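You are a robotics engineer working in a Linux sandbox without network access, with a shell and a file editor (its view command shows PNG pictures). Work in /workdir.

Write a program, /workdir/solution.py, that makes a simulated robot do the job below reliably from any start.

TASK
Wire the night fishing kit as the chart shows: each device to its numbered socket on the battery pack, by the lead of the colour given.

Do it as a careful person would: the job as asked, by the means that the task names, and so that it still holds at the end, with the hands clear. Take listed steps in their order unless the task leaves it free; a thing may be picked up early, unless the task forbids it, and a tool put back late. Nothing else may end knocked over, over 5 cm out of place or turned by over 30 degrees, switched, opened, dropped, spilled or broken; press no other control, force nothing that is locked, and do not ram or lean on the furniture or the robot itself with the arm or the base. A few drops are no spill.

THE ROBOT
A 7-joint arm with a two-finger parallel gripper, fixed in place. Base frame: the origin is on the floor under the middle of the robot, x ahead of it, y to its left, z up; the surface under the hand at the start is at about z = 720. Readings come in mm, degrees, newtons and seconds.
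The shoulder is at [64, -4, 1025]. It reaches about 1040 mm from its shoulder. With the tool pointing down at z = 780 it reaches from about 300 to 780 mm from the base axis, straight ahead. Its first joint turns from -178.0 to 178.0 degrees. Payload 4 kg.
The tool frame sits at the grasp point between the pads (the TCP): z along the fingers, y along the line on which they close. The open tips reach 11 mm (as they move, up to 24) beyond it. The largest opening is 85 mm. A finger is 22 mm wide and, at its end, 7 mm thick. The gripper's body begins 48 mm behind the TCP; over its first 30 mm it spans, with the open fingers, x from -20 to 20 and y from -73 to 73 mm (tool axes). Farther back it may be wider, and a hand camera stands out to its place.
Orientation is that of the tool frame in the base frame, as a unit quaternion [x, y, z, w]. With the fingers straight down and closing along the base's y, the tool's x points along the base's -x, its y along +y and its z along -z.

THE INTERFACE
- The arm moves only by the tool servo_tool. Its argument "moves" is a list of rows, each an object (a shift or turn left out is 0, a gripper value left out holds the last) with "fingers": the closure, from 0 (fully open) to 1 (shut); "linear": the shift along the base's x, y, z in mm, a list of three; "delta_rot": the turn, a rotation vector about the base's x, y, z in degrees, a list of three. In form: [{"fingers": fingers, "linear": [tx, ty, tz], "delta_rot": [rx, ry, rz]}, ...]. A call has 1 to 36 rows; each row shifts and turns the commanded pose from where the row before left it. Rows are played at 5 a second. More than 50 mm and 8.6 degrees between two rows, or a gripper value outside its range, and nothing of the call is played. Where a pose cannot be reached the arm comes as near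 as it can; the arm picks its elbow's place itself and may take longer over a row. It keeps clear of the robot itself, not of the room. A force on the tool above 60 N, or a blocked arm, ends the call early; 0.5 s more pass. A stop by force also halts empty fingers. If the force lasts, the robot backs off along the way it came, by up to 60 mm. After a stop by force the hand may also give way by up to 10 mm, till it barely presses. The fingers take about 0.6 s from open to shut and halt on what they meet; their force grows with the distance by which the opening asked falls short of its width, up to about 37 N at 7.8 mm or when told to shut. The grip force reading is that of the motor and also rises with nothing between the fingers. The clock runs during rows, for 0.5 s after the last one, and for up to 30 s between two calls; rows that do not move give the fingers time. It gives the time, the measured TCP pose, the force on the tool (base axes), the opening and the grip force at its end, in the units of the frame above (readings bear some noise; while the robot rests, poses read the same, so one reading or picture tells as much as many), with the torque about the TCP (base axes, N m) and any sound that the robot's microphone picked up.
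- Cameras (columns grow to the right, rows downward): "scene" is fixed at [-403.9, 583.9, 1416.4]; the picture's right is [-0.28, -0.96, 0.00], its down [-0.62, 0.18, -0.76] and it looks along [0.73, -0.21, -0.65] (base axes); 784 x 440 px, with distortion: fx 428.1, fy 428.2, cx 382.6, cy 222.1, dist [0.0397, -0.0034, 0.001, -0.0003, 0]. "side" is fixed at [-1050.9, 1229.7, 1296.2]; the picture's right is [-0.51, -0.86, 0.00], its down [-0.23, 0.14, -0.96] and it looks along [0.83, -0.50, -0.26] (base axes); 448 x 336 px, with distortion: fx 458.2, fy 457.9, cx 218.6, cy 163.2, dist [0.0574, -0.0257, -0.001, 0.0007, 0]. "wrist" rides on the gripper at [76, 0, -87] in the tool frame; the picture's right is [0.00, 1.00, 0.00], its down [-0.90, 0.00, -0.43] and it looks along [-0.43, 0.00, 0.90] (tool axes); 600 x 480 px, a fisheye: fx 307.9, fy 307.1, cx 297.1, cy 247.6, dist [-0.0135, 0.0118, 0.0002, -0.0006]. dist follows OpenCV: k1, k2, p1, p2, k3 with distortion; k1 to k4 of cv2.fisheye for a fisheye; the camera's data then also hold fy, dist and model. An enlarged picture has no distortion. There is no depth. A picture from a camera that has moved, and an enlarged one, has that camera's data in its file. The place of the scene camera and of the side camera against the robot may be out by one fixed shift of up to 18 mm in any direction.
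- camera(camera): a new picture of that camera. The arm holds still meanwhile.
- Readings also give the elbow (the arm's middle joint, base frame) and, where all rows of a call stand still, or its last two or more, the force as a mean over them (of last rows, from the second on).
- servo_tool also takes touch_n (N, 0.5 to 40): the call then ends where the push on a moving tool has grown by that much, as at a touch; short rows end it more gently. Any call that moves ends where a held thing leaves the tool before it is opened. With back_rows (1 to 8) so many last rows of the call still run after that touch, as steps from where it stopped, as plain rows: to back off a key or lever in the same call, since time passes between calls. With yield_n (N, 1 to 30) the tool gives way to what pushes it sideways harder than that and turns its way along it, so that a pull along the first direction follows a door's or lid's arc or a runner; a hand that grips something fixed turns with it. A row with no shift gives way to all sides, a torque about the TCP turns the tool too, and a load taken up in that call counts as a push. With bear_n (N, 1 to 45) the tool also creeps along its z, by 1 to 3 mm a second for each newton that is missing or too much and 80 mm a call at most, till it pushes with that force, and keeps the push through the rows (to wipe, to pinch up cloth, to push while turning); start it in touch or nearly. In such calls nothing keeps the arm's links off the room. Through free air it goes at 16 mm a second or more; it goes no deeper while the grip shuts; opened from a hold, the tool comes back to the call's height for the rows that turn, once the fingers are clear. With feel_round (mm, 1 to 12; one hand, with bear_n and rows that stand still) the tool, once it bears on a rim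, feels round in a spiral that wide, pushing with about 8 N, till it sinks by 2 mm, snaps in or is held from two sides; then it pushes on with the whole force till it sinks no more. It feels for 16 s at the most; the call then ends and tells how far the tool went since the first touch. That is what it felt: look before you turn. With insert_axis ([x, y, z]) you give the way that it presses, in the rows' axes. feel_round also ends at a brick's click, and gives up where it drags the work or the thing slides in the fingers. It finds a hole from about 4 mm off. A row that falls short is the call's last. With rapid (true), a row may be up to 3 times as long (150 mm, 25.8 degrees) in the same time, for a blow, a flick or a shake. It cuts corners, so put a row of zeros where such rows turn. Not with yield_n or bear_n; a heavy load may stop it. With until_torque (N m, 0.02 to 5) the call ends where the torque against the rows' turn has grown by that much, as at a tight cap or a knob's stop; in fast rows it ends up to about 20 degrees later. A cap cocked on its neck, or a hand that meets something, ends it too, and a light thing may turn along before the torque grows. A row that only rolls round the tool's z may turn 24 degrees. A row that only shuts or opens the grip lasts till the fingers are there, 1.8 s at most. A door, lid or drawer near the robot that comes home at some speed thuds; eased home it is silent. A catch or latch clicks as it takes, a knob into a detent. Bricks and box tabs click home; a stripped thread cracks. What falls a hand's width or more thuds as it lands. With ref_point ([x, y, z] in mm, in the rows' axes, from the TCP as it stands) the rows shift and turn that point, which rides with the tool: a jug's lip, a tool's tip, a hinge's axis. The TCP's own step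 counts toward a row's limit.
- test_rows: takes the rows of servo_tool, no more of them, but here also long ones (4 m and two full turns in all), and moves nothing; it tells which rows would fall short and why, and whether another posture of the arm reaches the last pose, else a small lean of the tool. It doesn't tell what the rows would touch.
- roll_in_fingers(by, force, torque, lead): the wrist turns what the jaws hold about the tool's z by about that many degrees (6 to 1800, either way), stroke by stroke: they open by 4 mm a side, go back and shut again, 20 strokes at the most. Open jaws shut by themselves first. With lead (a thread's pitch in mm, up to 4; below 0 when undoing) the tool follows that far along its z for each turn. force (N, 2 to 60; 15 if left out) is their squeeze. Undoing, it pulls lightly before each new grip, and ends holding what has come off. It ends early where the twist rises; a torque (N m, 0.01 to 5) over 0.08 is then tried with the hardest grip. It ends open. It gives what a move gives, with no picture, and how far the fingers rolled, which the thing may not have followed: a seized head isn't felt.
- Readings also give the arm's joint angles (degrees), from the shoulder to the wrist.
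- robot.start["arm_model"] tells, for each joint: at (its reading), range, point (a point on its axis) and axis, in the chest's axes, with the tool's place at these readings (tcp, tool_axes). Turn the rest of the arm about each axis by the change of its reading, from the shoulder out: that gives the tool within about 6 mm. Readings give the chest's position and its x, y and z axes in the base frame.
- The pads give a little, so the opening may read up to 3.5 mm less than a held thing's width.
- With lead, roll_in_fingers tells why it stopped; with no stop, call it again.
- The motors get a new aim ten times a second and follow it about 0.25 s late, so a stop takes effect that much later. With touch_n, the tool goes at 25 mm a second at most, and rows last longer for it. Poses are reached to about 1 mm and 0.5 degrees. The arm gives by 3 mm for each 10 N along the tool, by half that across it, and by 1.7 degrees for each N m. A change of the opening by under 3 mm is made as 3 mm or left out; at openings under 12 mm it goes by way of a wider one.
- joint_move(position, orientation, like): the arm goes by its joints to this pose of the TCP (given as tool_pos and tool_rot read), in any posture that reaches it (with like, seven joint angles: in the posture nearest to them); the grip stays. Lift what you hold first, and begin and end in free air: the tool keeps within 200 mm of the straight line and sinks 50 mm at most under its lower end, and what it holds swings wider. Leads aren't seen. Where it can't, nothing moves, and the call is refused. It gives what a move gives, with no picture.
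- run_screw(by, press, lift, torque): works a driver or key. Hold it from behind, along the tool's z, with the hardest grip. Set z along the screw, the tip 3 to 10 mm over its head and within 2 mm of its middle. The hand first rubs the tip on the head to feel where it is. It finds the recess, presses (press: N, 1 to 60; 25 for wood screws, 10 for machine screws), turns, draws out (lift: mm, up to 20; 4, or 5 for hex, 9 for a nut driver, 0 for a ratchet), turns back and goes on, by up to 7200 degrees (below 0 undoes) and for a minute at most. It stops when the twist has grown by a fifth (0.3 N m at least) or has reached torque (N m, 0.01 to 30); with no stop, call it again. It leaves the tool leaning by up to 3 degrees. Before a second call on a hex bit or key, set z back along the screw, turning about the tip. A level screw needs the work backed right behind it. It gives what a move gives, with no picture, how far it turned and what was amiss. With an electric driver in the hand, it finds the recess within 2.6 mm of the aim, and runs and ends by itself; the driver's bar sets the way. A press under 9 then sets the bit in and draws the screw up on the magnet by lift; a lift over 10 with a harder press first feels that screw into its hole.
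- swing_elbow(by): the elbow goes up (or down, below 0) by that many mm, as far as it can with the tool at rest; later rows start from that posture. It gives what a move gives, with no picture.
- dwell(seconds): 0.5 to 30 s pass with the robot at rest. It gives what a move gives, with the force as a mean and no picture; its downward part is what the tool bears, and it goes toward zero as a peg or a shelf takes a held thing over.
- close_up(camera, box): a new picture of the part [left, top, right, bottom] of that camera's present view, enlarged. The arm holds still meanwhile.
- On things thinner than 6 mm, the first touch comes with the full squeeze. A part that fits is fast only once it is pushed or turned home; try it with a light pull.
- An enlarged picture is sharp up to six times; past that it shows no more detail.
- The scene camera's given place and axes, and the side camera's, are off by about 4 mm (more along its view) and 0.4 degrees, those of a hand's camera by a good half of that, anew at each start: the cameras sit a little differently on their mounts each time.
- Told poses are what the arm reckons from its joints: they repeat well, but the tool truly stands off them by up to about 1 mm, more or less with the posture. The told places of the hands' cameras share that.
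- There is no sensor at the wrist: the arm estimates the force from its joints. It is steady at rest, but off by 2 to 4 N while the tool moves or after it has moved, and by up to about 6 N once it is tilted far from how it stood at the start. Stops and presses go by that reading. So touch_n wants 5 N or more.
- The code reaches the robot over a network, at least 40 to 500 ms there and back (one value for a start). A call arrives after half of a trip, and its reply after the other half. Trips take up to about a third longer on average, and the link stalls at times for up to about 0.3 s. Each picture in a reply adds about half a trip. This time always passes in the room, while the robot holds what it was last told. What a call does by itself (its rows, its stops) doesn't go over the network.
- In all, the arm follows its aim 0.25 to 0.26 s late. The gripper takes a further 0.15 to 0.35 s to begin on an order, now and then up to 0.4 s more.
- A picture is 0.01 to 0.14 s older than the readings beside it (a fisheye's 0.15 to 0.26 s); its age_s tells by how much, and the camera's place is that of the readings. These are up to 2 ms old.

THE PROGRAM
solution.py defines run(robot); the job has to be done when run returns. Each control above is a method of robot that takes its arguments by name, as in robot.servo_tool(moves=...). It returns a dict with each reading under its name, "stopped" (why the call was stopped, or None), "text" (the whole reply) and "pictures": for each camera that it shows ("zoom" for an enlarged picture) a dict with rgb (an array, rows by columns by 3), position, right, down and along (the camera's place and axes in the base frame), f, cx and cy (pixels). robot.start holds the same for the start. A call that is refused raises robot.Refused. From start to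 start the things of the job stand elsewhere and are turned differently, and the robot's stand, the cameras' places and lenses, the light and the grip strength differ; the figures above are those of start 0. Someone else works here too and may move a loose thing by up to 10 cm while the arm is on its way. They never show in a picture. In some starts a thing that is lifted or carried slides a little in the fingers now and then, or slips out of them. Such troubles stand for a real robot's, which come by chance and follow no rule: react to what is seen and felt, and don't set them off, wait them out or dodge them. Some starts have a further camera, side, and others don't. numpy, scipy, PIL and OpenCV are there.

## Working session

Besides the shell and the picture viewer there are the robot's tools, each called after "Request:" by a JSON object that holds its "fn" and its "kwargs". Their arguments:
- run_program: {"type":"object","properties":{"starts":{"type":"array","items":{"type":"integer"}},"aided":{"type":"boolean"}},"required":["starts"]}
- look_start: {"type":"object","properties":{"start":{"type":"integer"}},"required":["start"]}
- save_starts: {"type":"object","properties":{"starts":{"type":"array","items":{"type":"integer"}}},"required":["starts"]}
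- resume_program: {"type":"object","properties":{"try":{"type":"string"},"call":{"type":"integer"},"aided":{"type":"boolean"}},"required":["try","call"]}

Start 0 reads:
t: 0.0
tool_pos: [348.5, 299.8, 1033.2]
tool_rot: [-0.001, 1.0, 0.0, 0.0]
ft_force: [0.0, 0.0, 0.0]
ft_torque: [0.0, 0.0, 0.0]
width: 85.2
gripper_force: 0.1
joint angles: [46.5, 15.7, 0.8, 90.4, -0.2, 73.9, 134.4]
elbow: [142.2, 78.9, 1430.1]
chest position: [0.0, 0.0, 1024.8]
chest axes: [[1.0, 0.0, 0.0], [0.0, 1.0, 0.0], [0.0, 0.0, 1.0]]
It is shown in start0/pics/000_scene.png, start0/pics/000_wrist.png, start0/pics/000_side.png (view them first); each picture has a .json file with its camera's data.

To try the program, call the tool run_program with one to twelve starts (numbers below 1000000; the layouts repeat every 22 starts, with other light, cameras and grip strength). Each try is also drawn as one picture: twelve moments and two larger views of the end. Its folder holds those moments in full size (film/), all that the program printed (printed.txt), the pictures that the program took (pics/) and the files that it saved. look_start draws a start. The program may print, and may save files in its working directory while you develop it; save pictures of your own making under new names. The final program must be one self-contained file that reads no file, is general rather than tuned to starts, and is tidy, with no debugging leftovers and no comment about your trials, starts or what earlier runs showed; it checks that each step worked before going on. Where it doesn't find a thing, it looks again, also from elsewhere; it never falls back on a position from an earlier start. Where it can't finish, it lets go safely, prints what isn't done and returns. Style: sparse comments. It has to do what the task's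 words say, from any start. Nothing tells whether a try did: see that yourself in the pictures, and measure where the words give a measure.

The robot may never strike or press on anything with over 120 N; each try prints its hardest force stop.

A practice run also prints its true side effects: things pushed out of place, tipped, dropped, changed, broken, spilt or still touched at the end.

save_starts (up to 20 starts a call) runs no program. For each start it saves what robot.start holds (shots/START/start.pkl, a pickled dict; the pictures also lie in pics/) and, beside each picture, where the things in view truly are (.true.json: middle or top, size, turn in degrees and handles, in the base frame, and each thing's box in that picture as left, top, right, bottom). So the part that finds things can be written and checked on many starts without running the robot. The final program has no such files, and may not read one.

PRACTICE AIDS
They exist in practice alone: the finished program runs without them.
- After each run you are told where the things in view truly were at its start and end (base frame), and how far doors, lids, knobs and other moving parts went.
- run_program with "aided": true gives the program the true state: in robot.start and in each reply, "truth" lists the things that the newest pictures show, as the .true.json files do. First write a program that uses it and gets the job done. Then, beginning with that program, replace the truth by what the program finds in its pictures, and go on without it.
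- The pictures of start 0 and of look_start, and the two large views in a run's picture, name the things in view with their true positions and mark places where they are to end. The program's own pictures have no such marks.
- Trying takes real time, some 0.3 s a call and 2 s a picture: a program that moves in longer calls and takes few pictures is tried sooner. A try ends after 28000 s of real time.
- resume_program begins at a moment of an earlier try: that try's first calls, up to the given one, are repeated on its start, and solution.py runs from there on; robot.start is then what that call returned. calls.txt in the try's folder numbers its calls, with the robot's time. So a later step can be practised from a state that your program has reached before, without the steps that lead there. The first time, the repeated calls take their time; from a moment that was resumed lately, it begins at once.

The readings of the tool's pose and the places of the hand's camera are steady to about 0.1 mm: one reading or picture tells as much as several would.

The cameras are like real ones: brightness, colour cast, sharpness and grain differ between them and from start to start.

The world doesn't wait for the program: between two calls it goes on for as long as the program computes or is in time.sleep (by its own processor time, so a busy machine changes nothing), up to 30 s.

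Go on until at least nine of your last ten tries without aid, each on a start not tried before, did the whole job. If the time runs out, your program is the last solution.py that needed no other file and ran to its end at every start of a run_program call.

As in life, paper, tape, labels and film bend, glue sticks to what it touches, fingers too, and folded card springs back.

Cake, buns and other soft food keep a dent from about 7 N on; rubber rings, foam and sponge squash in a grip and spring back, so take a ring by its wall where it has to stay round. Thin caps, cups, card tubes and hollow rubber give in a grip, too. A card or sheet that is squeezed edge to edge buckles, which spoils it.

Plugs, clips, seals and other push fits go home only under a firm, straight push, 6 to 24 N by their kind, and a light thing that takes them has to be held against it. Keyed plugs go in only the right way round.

```bash
cd /workdir; ls -laR . | head -50; cat start0/pics/*.json; nproc; free -g; python3 -c "import cv2, numpy, scipy; print(cv2.__version__, numpy.__version__, scipy.__version__)"; python3 --version; pip list 2>/dev/null
```

```text
.:
total 16
drwxr-xr-x  4 agent agent 4096 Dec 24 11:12 .
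drwxr-xr-x 22 root  root  4096 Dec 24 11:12 ..
drwxr-xr-x  2 agent agent 4096 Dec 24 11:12 pics
drwxr-xr-x  3 agent agent 4096 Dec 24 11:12 start0

./pics:
total 8
drwxr-xr-x 2 agent agent 4096 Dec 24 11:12 .
drwxr-xr-x 4 agent agent 4096 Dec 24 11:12 ..

./start0:
total 12
drwxr-xr-x 3 agent agent 4096 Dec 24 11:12 .
drwxr-xr-x 4 agent agent 4096 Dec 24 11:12 ..
drwxr-xr-x 2 agent agent 4096 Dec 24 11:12 pics

./start0/pics:
total 1316
drwxr-xr-x 2 agent agent   4096 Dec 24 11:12 .
drwxr-xr-x 3 agent agent   4096 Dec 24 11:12 ..
-rw-r--r-- 1 agent agent    275 Jan  1  1970 000_scene.json
-rw-r--r-- 1 agent agent 591529 Jan  1  1970 000_scene.png
-rw-r--r-- 1 agent agent    278 Jan  1  1970 000_side.json
-rw-r--r-- 1 agent agent 274954 Jan  1  1970 000_side.png
-rw-r--r-- 1 agent agent    268 Jan  1  1970 000_wrist.json
-rw-r--r-- 1 agent agent 452323 Jan  1  1970 000_wrist.png
{"position": [-403.9, 583.9, 1416.4], "right": [-0.2766, -0.961, 0.0], "down": [-0.6211, 0.1788, -0.7631], "along": [0.7333, -0.2111, -0.6463], "f": 428.1, "cx": 382.6, "cy": 222.1, "fy": 428.2, "dist": [0.0397, -0.0034, 0.001, -0.0003, 0], "model": "radial", "age_s": 0.057}{"position": [-1050.9, 1229.7, 1296.2], "right": [-0.5141, -0.8577, 0.0], "down": [-0.2262, 0.1356, -0.9646], "along": [0.8274, -0.4959, -0.2637], "f": 458.2, "cx": 218.6, "cy": 163.2, "fy": 457.9, "dist": [0.0574, -0.0257, -0.001, 0.0007, 0], "model": "radial", "age_s": 0.062}{"position": [273.9, 299.4, 1120.0], "right": [-0.0017, 1.0, 0.0016], "down": [0.903, 0.0009, 0.4295], "along": [0.4295, 0.0021, -0.903], "f": 307.9, "cx": 297.1, "cy": 247.6, "fy": 307.1, "dist": [-0.0135, 0.0118, 0.0002, -0.0006], "model": "fisheye", "age_s": 0.239}2
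               total        used        free      shared  buff/cache   available
Mem:               3           0           3           0           0           3
Swap:              0           0           0
4.12.0 2.3.5 1.16.1
Python 3.13.15
```

View /workdir/start0/pics/000_scene.png

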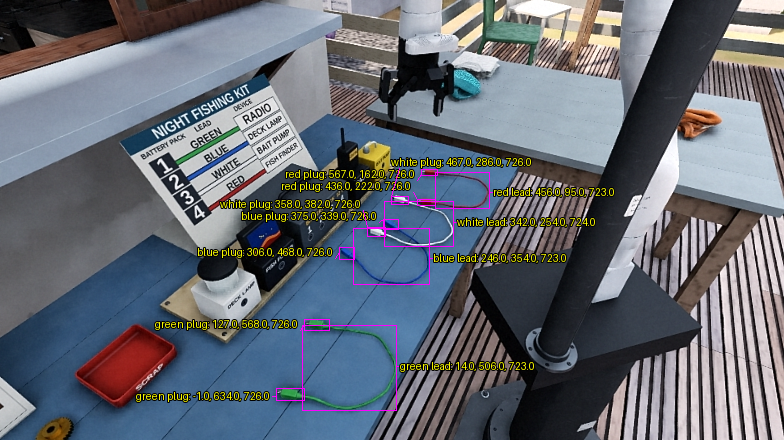

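View /workdir/start0/pics/000_wrist.png

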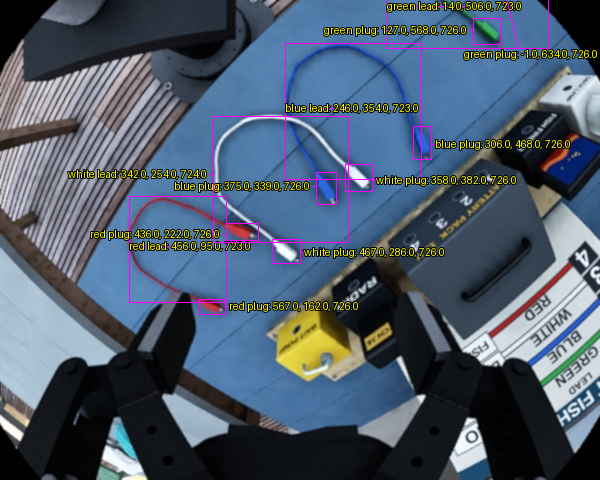

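View /workdir/start0/pics/000_side.png

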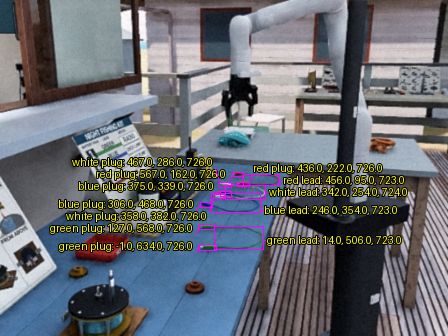

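Request:
{"fn": "save_starts", "kwargs": {"starts": [0,1,2,3,4,5,6,7,8,9,10,11,12,13,14,15,16,17,18,19]}}

```text
shots/0: start.pkl, pics/000_scene.true.json, pics/000_wrist.true.json, pics/000_side.true.json
shots/1: start.pkl, pics/000_scene.true.json, pics/000_wrist.true.json, pics/000_side.true.json
shots/2: start.pkl, pics/000_scene.true.json, pics/000_wrist.true.json, pics/000_side.true.json
shots/3: start.pkl, pics/000_scene.true.json, pics/000_wrist.true.json, pics/000_side.true.json
shots/4: start.pkl, pics/000_scene.true.json, pics/000_wrist.true.json, pics/000_side.true.json
shots/5: start.pkl, pics/000_scene.true.json, pics/000_wrist.true.json, pics/000_side.true.json
shots/6: start.pkl, pics/000_scene.true.json, pics/000_wrist.true.json, pics/000_side.true.json
shots/7: start.pkl, pics/000_scene.true.json, pics/000_wrist.true.json, pics/000_side.true.json
shots/8: start.pkl, pics/000_scene.true.json, pics/000_wrist.true.json, pics/000_side.true.json
shots/9: start.pkl, pics/000_scene.true.json, pics/000_wrist.true.json, pics/000_side.true.json
shots/10: start.pkl, pics/000_scene.true.json, pics/000_wrist.true.json, pics/000_side.true.json
shots/11: start.pkl, pics/000_scene.true.json, pics/000_wrist.true.json, pics/000_side.true.json
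shots/12: start.pkl, pics/000_scene.true.json, pics/000_wrist.true.json, pics/000_side.true.json
shots/13: start.pkl, pics/000_scene.true.json, pics/000_wrist.true.json, pics/000_side.true.json
shots/14: start.pkl, pics/000_scene.true.json, pics/000_wrist.true.json, pics/000_side.true.json
shots/15: start.pkl, pics/000_scene.true.json, pics/000_wrist.true.json, pics/000_side.true.json
shots/16: start.pkl, pics/000_scene.true.json, pics/000_wrist.true.json, pics/000_side.true.json
shots/17: start.pkl, pics/000_scene.true.json, pics/000_wrist.true.json, pics/000_side.true.json
shots/18: start.pkl, pics/000_scene.true.json, pics/000_wrist.true.json, pics/000_side.true.json
shots/19: start.pkl, pics/000_scene.true.json, pics/000_wrist.true.json, pics/000_side.true.json
```

```bash
cd /workdir; ls -R shots/0 shots/1; cat shots/0/pics/000_scene.true.json; echo; cat shots/0/pics/000_wrist.true.json; python3 -c "
import pickle
s=pickle.load(open('shots/0/start.pkl','rb'))
for k,v in s.items():
    if k=='pictures':
        for c,p in v.items(): print(c,{a:(b if a!='rgb' else b.shape) for a,b in p.items()})
    else: print(k,v)
"
```

```text
shots/0:
pics
start.pkl

shots/0/pics:
000_scene.json
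000_scene.png
000_scene.true.json
000_side.json
000_side.png
000_side.true.json
000_wrist.json
000_wrist.png
000_wrist.true.json

shots/1:
pics
start.pkl

shots/1/pics:
000_scene.json
000_scene.png
000_scene.true.json
000_side.json
000_side.png
000_side.true.json
000_wrist.json
000_wrist.png
000_wrist.true.json
{"time_s": 0.0, "things": [{"name": "blue lead", "centre": [246.0, 354.0, 723.0], "corners": [[357.0, 328.0, 726.0], [287.0, 457.0, 726.0], [186.0, 374.0, 722.0], [233.0, 293.0, 722.0]], "top_z": 726.0, "box": [353, 228, 429, 284]}, {"name": "blue plug", "centre": [306.0, 468.0, 726.0], "size": [13.0, 13.0, 48.0], "yaw": -61.0, "tilt": 90, "foot_top_z": [720.0, 733.0], "box": [339, 247, 354, 259]}, {"name": "blue plug", "centre": [375.0, 339.0, 726.0], "size": [13.0, 13.0, 48.0], "yaw": -60.0, "tilt": 90, "foot_top_z": [720.0, 733.0], "box": [383, 219, 398, 229]}, {"name": "red lead", "centre": [456.0, 95.0, 723.0], "corners": [[493.0, 38.0, 722.0], [558.0, 142.0, 726.0], [427.0, 203.0, 726.0], [388.0, 91.0, 722.0]], "top_z": 726.0, "box": [435, 172, 489, 208]}, {"name": "red plug", "centre": [436.0, 222.0, 726.0], "size": [13.0, 13.0, 48.0], "yaw": -25.0, "tilt": 90, "foot_top_z": [720.0, 733.0], "box": [417, 199, 435, 205]}, {"name": "red plug", "centre": [567.0, 162.0, 726.0], "size": [13.0, 13.0, 48.0], "yaw": -25.0, "tilt": 90, "foot_top_z": [720.0, 733.0], "box": [421, 169, 437, 175]}, {"name": "green lead", "centre": [14.0, 506.0, 723.0], "corners": [[56.0, 453.0, 722.0], [117.0, 548.0, 726.0], [-11.0, 615.0, 726.0], [-47.0, 493.0, 722.0]], "top_z": 726.0, "box": [302, 325, 396, 410]}, {"name": "green plug", "centre": [-1.0, 634.0, 726.0], "size": [13.0, 13.0, 48.0], "yaw": -28.0, "tilt": 90, "foot_top_z": [720.0, 733.0], "box": [276, 388, 304, 400]}, {"name":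 "green plug", "centre": [127.0, 568.0, 726.0], "size": [13.0, 13.0, 48.0], "yaw": -27.0, "tilt": 90, "foot_top_z": [720.0, 733.0], "box": [304, 319, 329, 330]}, {"name": "white lead", "centre": [342.0, 254.0, 724.0], "corners": [[370.0, 193.0, 722.0], [453.0, 270.0, 726.0], [344.0, 366.0, 726.0], [280.0, 260.0, 725.0]], "top_z": 726.0, "box": [384, 201, 453, 246]}, {"name": "white plug", "centre": [358.0, 382.0, 726.0], "size": [13.0, 13.0, 48.0], "yaw": -42.0, "tilt": 90, "foot_top_z": [720.0, 733.0], "box": [367, 227, 385, 236]}, {"name": "white plug", "centre": [467.0, 286.0, 726.0], "size": [13.0, 13.0, 48.0], "yaw": -42.0, "tilt": 90, "foot_top_z": [720.0, 733.0], "box": [391, 196, 408, 204]}]}
{"time_s": 0.0, "things": [{"name": "blue lead", "centre": [246.0, 354.0, 723.0], "corners": [[357.0, 328.0, 726.0], [287.0, 457.0, 726.0], [186.0, 374.0, 722.0], [233.0, 293.0, 722.0]], "top_z": 726.0, "box": [285, 43, 421, 179]}, {"name": "blue plug", "centre": [306.0, 468.0, 726.0], "size": [13.0, 13.0, 48.0], "yaw": -61.0, "tilt": 90, "foot_top_z": [720.0, 733.0], "box": [413, 126, 431, 159]}, {"name": "blue plug", "centre": [375.0, 339.0, 726.0], "size": [13.0, 13.0, 48.0], "yaw": -60.0, "tilt": 90, "foot_top_z": [720.0, 733.0], "box": [316, 172, 336, 204]}, {"name": "red lead", "centre": [456.0, 95.0, 723.0], "corners": [[493.0, 38.0, 722.0], [558.0, 142.0, 726.0], [427.0, 203.0, 726.0], [388.0, 91.0, 722.0]], "top_z": 726.0, "box": [129, 196, 226, 302]}, {"name": "red plug", "centre": [436.0, 222.0, 726.0], "size": [13.0, 13.0, 48.0], "yaw": -25.0, "tilt": 90, "foot_top_z": [720.0, 733.0], "box": [226, 223, 258, 240]}, {"name": "red plug", "centre": [567.0, 162.0, 726.0], "size": [13.0, 13.0, 48.0], "yaw": -25.0, "tilt": 90, "foot_top_z": [720.0, 733.0], "box": [199,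 299, 225, 314]}, {"name": "green lead", "centre": [14.0, 506.0, 723.0], "corners": [[56.0, 453.0, 722.0], [117.0, 548.0, 726.0], [-11.0, 615.0, 726.0], [-47.0, 493.0, 722.0]], "top_z": 726.0, "box": [387, -93, 548, 48]}, {"name": "green plug", "centre": [-1.0, 634.0, 726.0], "size": [13.0, 13.0, 48.0], "yaw": -28.0, "tilt": 90, "foot_top_z": [720.0, 733.0], "box": [503, -43, 533, -15]}, {"name": "green plug", "centre": [127.0, 568.0, 726.0], "size": [13.0, 13.0, 48.0], "yaw": -27.0, "tilt": 90, "foot_top_z": [720.0, 733.0], "box": [473, 18, 501, 44]}, {"name": "white lead", "centre": [342.0, 254.0, 724.0], "corners": [[370.0, 193.0, 722.0], [453.0, 270.0, 726.0], [344.0, 366.0, 726.0], [280.0, 260.0, 725.0]], "top_z": 726.0, "box": [213, 116, 348, 242]}, {"name": "white plug", "centre": [358.0, 382.0, 726.0], "size": [13.0, 13.0, 48.0], "yaw": -42.0, "tilt": 90, "foot_top_z": [720.0, 733.0], "box": [345, 164, 372, 191]}, {"name": "white plug", "centre": [467.0, 286.0, 726.0], "size": [13.0, 13.0, 48.0], "yaw": -42.0, "tilt": 90, "foot_top_z": [720.0, 733.0], "box": [272, 239, 300, 263]}]}stopped None
text t: 0.0
tool_pos: [348.5, 299.8, 1033.2]
tool_rot: [-0.001, 1.0, 0.0, 0.0]
ft_force: [0.0, 0.0, 0.0]
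ft_torque: [0.0, 0.0, 0.0]
width: 85.2
gripper_force: 0.1
joint angles: [46.5, 15.7, 0.8, 90.4, -0.2, 73.9, 134.4]
elbow: [142.2, 78.9, 1430.1]
chest position: [0.0, 0.0, 1024.8]
chest axes: [[1.0, 0.0, 0.0], [0.0, 1.0, 0.0], [0.0, 0.0, 1.0]]
t 0.0
tool_pos [348.5, 299.8, 1033.2]
tool_rot [-0.001, 1.0, 0.0, 0.0]
ft_force [0.0, 0.0, 0.0]
ft_torque [0.0, 0.0, 0.0]
width 85.2
gripper_force 0.1
joint angles [46.5, 15.7, 0.8, 90.4, -0.2, 73.9, 134.4]
elbow [142.2, 78.9, 1430.1]
chest position [0.0, 0.0, 1024.8]
chest axes [[1.0, 0.0, 0.0], [0.0, 1.0, 0.0], [0.0, 0.0, 1.0]]
scene {'position': array([-403.9,  583.9, 1416.4]), 'right': array([-0.2766, -0.961 ,  0.    ]), 'down': array([-0.6211,  0.1788, -0.7631]), 'along': array([ 0.7333, -0.2111, -0.6463]), 'f': 428.1, 'cx': 382.6, 'cy': 222.1, 'fy': 428.2, 'dist': array([ 0.0397, -0.0034,  0.001 , -0.0003,  0.    ]), 'model': 'radial', 'age_s': 0.057, 'rgb': (440, 784, 3)}
wrist {'position': array([ 273.9,  299.4, 1120. ]), 'right': array([-0.0017,  1.    ,  0.0016]), 'down': array([9.030e-01, 9.000e-04, 4.295e-01]), 'along': array([ 0.4295,  0.0021, -0.903 ]), 'f': 307.9, 'cx': 297.1, 'cy': 247.6, 'fy': 307.1, 'dist': array([-0.0135,  0.0118,  0.0002, -0.0006]), 'model': 'fisheye', 'age_s': 0.239, 'rgb': (480, 600, 3)}
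side {'position': array([-1050.9,  1229.7,  1296.2]), 'right': array([-0.5141, -0.8577,  0.    ]), 'down': array([-0.2262,  0.1356, -0.9646]), 'along': array([ 0.8274, -0.4959, -0.2637]), 'f': 458.2, 'cx': 218.6, 'cy': 163.2, 'fy': 457.9, 'dist': array([ 0.0574, -0.0257, -0.001 ,  0.0007,  0.    ]), 'model': 'radial', 'age_s': 0.062, 'rgb': (336, 448, 3)}
arm_model {'at': [46.5, 15.72, 0.79, 90.37, -0.23, 73.9, 134.39], 'range': [[-175.0, 175.0], [-126.0, 126.0], [-175.0, 175.0], [2.0, 145.0], [-175.0, 175.0], [-117.0, 117.0], [-175.0, 175.0]], 'point': [[60.0, 0.0, -128.4], [63.9, -3.7, 0.0], [107.8, 33.3, 202.5], [142.4, 79.0, 405.0], [277.8, 226.8, 347.2], [348.8, 299.7, 317.9], [348.7, 299.9, 150.4]], 'axis': [[0.0, 0.0, 1.0], [-0.7253, 0.6884, 0.0], [-0.1865, -0.1965, -0.9626], [-0.7161, 0.6979, -0.0037], [-0.6714, -0.6874, 0.2771], [-0.7154, 0.6987, 0.0], [-0.0001, -0.0002, 1.0]], 'slides': [False, False, False, False, False, False, False], 'tcp': [348.7, 299.9, 8.4], 'tool_axes': [[-1.0, -0.0011, -0.0001], [-0.0011, 1.0, 0.0002], [0.0001, 0.0002, -1.0]]}
```

Request:
{"fn": "save_starts", "kwargs": {"starts": [20,21,22,23]}}

```text
shots/20: start.pkl, pics/000_scene.true.json, pics/000_wrist.true.json, pics/000_side.true.json
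shots/21: start.pkl, pics/000_scene.true.json, pics/000_wrist.true.json, pics/000_side.true.json
shots/22: start.pkl, pics/000_scene.true.json, pics/000_wrist.true.json, pics/000_side.true.json
shots/23: start.pkl, pics/000_scene.true.json, pics/000_wrist.true.json, pics/000_side.true.json
```

```bash
cd /workdir; mkdir -p v; python3 -c "
import pickle, numpy as np, cv2
for g in range(6):
    ims=[]
    for i in range(4*g,4*g+4):
        s=pickle.load(open(f'shots/{i}/start.pkl','rb'))
        print(i,s['tool_pos'],s['tool_rot'],list(s['pictures']),s['pictures']['scene']['rgb'].shape,s['pictures']['wrist']['rgb'].shape,s['pictures']['scene']['position'],s['pictures']['scene']['f'],s['pictures']['wrist']['f'],s['chest position'],s['joint angles'])
        im=cv2.resize(s['pictures']['scene']['rgb'],(784,440)).copy()
        cv2.putText(im,str(i),(10,30),0,1,(255,255,0),2)
        ims.append(im)
    cv2.imwrite(f'v/scene{g}.png',np.vstack([np.hstack(ims[:2]),np.hstack(ims[2:])])[:,:,::-1])
"
```

```text
0 [348.5, 299.8, 1033.2] [-0.001, 1.0, 0.0, 0.0] ['scene', 'wrist', 'side'] (440, 784, 3) (480, 600, 3) [-403.9  583.9 1416.4] 428.1 307.9 [0.0, 0.0, 1024.8] [46.5, 15.7, 0.8, 90.4, -0.2, 73.9, 134.4]
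1 [444.3, -118.1, 1079.5] [0.0, 1.0, 0.0, 0.0] ['scene', 'wrist', 'side'] (440, 784, 3) (480, 600, 3) [  77.8  770.  1414.7] 497.0 307.9 [-0.0, 0.1, 1024.9] [11.5, 13.7, 37.6, 87.0, -8.4, 82.2, -153.7]
2 [333.2, 306.7, 1083.1] [0.0, 1.0, 0.0, 0.0] ['scene', 'wrist', 'side'] (440, 784, 3) (480, 600, 3) [ 432.3 -313.9 1354.1] 433.0 307.9 [-0.3, -0.1, 1024.8] [47.4, 13.7, -0.9, 83.8, 0.2, 82.5, 131.7]
3 [153.3, 343.8, 1116.8] [0.0, 1.0, 0.0, 0.0] ['scene', 'wrist', 'side'] (440, 784, 3) (480, 600, 3) [-255.   491.7 1600.7] 417.5 307.9 [0.1, -0.1, 1025.0] [74.3, 5.8, -0.3, 87.4, 0.0, 86.8, 105.4]
4 [458.6, 30.0, 1119.7] [0.0, 1.0, -0.001, 0.001] ['scene', 'wrist', 'side'] (440, 784, 3) (480, 600, 3) [-549.1  404.  1813.8] 592.4 307.9 [0.1, 0.0, 1024.8] [-43.4, 32.0, -85.1, 78.2, 32.3, 97.4, 143.9]
5 [375.1, 282.7, 1038.2] [0.002, 1.0, 0.001, 0.0] ['scene', 'wrist', 'side'] (440, 784, 3) (480, 600, 3) [ 446.2 -530.8 1660.6] 592.4 307.9 [0.1, -0.1, 1024.9] [35.5, 16.8, -8.3, 88.2, 2.4, 75.1, 135.7]
6 [-23.6, 459.4, 1034.8] [0.0, 1.0, 0.0, -0.001] ['scene', 'wrist', 'side'] (440, 784, 3) (480, 600, 3) [ 263.2 -309.6 1892.2] 592.4 307.9 [0.0, 0.1, 1024.8] [93.5, 22.9, -10.0, 80.1, 3.9, 77.3, 76.4]
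7 [335.3, 314.8, 1082.8] [0.0, 1.0, 0.0, 0.0] ['scene', 'wrist', 'side'] (440, 784, 3) (480, 600, 3) [-123.9 -838.7 1520.8] 592.4 307.9 [-0.1, -0.2, 1024.8] [45.3, 14.8, -4.6, 82.5, 1.2, 82.8, 130.1]
8 [407.9, 206.0, 1090.5] [0.0, 1.0, 0.0, 0.0] ['scene', 'wrist', 'side'] (440, 784, 3) (480, 600, 3) [ 121.3 -455.7 1585.5] 466.0 307.9 [-0.1, -0.1, 1024.8] [3.1, 16.1, -37.1, 82.9, 9.6, 84.3, 139.9]
9 [459.4, -11.3, 1103.8] [-0.001, 1.0, 0.0, 0.0] ['scene', 'wrist', 'side'] (440, 784, 3) (480, 600, 3) [  51.4  922.1 1661.2] 592.4 307.9 [-0.0, -0.1, 1024.8] [126.2, -41.3, 78.9, 84.0, 41.4, 101.8, 139.6]
10 [172.2, 426.2, 1058.4] [-0.001, 1.0, 0.0, 0.0] ['scene', 'wrist', 'side'] (440, 784, 3) (480, 600, 3) [-456.   651.7 1347. ] 441.7 307.9 [0.1, 0.1, 1024.8] [75.0, 18.2, -0.1, 82.2, 0.0, 79.6, 105.0]
11 [235.4, 395.2, 1031.9] [0.0, 1.0, 0.0, 0.0] ['scene', 'wrist', 'side'] (440, 784, 3) (480, 600, 3) [ 572.5 -107.7 1585.2] 460.6 307.9 [0.0, -0.1, 1024.7] [65.4, 17.9, -0.7, 87.6, 0.2, 74.5, 113.9]
12 [-51.3, 457.0, 1039.1] [0.0, 1.0, 0.0, 0.0] ['scene', 'wrist', 'side'] (440, 784, 3) (480, 600, 3) [ 278.4 -158.8 1521.7] 437.2 307.9 [0.0, -0.2, 1024.7] [92.0, 24.0, -17.9, 78.6, 7.3, 78.6, 70.1]
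13 [450.2, -95.5, 1090.8] [-0.001, 1.0, 0.0, 0.001] ['scene', 'wrist', 'side'] (440, 784, 3) (480, 600, 3) [-238.8 1184.4 2004.6] 592.4 307.9 [0.2, 0.1, 1024.7] [14.8, 13.2, 37.4, 85.4, -8.1, 84.0, -157.2]
14 [233.6, 396.1, 1054.7] [0.0, 1.0, 0.0, 0.0] ['scene', 'wrist', 'side'] (440, 784, 3) (480, 600, 3) [ 127.9 -579.4 1392.3] 457.3 307.9 [-0.0, -0.1, 1025.0] [66.0, 17.2, -0.2, 84.3, 0.0, 78.5, 113.8]
15 [279.3, 252.2, 1114.9] [0.0, 1.0, 0.0, 0.0] ['scene', 'wrist', 'side'] (440, 784, 3) (480, 600, 3) [-598.5  675.8 1823.5] 592.4 307.9 [-0.0, -0.1, 1024.8] [48.7, 2.8, -0.1, 91.0, 0.0, 86.2, 131.2]
16 [523.5, -146.5, 1032.9] [0.001, 1.0, 0.0, 0.0] ['scene', 'wrist', 'side'] (440, 784, 3) (480, 600, 3) [  78.6  703.  1404.6] 501.8 307.9 [0.1, -0.1, 1024.9] [8.0, 28.2, 42.3, 77.8, -18.8, 81.0, -146.3]
17 [430.1, 88.5, 1110.1] [0.0, 1.0, 0.0, 0.0] ['scene', 'wrist', 'side'] (440, 784, 3) (480, 600, 3) [-461.8  680.5 1823. ] 592.4 307.9 [-0.0, 0.1, 1025.0] [-38.6, 33.0, -91.1, 83.1, 33.3, 96.4, 131.5]
18 [191.0, 389.3, 1034.4] [-0.001, 1.0, 0.0, 0.0] ['scene', 'wrist', 'side'] (440, 784, 3) (480, 600, 3) [-338.5  659.7 1620.6] 468.3 307.9 [-0.1, 0.0, 1024.9] [70.2, 15.0, -1.3, 91.1, 0.4, 73.9, 108.5]
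19 [460.3, 3.0, 1118.5] [0.001, 1.0, 0.001, 0.001] ['scene', 'wrist', 'side'] (440, 784, 3) (480, 600, 3) [ 153.7  480.9 1662.5] 425.5 307.9 [-0.2, -0.1, 1024.7] [127.9, -38.6, 81.1, 81.5, 39.1, 102.0, 140.4]
20 [530.9, -49.8, 1033.9] [0.001, 1.0, 0.0, 0.0] ['scene', 'wrist', 'side'] (440, 784, 3) (480, 600, 3) [-142.4 1003.8 1540.5] 592.4 307.9 [-0.0, 0.0, 1024.7] [15.7, 25.1, 34.1, 80.0, -14.0, 79.1, -161.5]
21 [317.5, 333.0, 1081.1] [0.0, 1.0, 0.0, 0.0] ['scene', 'wrist', 'side'] (440, 784, 3) (480, 600, 3) [-220.4  492.5 1624.2] 439.7 307.9 [0.3, -0.1, 1024.8] [52.6, 15.0, 0.7, 82.4, -0.2, 82.6, 128.0]
22 [77.5, 367.8, 1088.6] [-0.001, 1.0, 0.0, 0.0] ['scene', 'wrist', 'side'] (440, 784, 3) (480, 600, 3) [ 475.1 -321.5 1363.4] 436.9 307.9 [-0.1, 0.1, 1024.9] [86.0, 7.8, -1.2, 90.2, 0.2, 82.0, 92.8]
23 [439.9, -204.6, 1077.3] [0.0, 1.0, 0.0, 0.0] ['scene', 'wrist', 'side'] (440, 784, 3) (480, 600, 3) [  80.6  709.3 1487.8] 463.6 307.9 [-0.1, -0.1, 1024.7] [-0.1, 18.5, 40.3, 82.1, -11.9, 83.7, -139.6]
```

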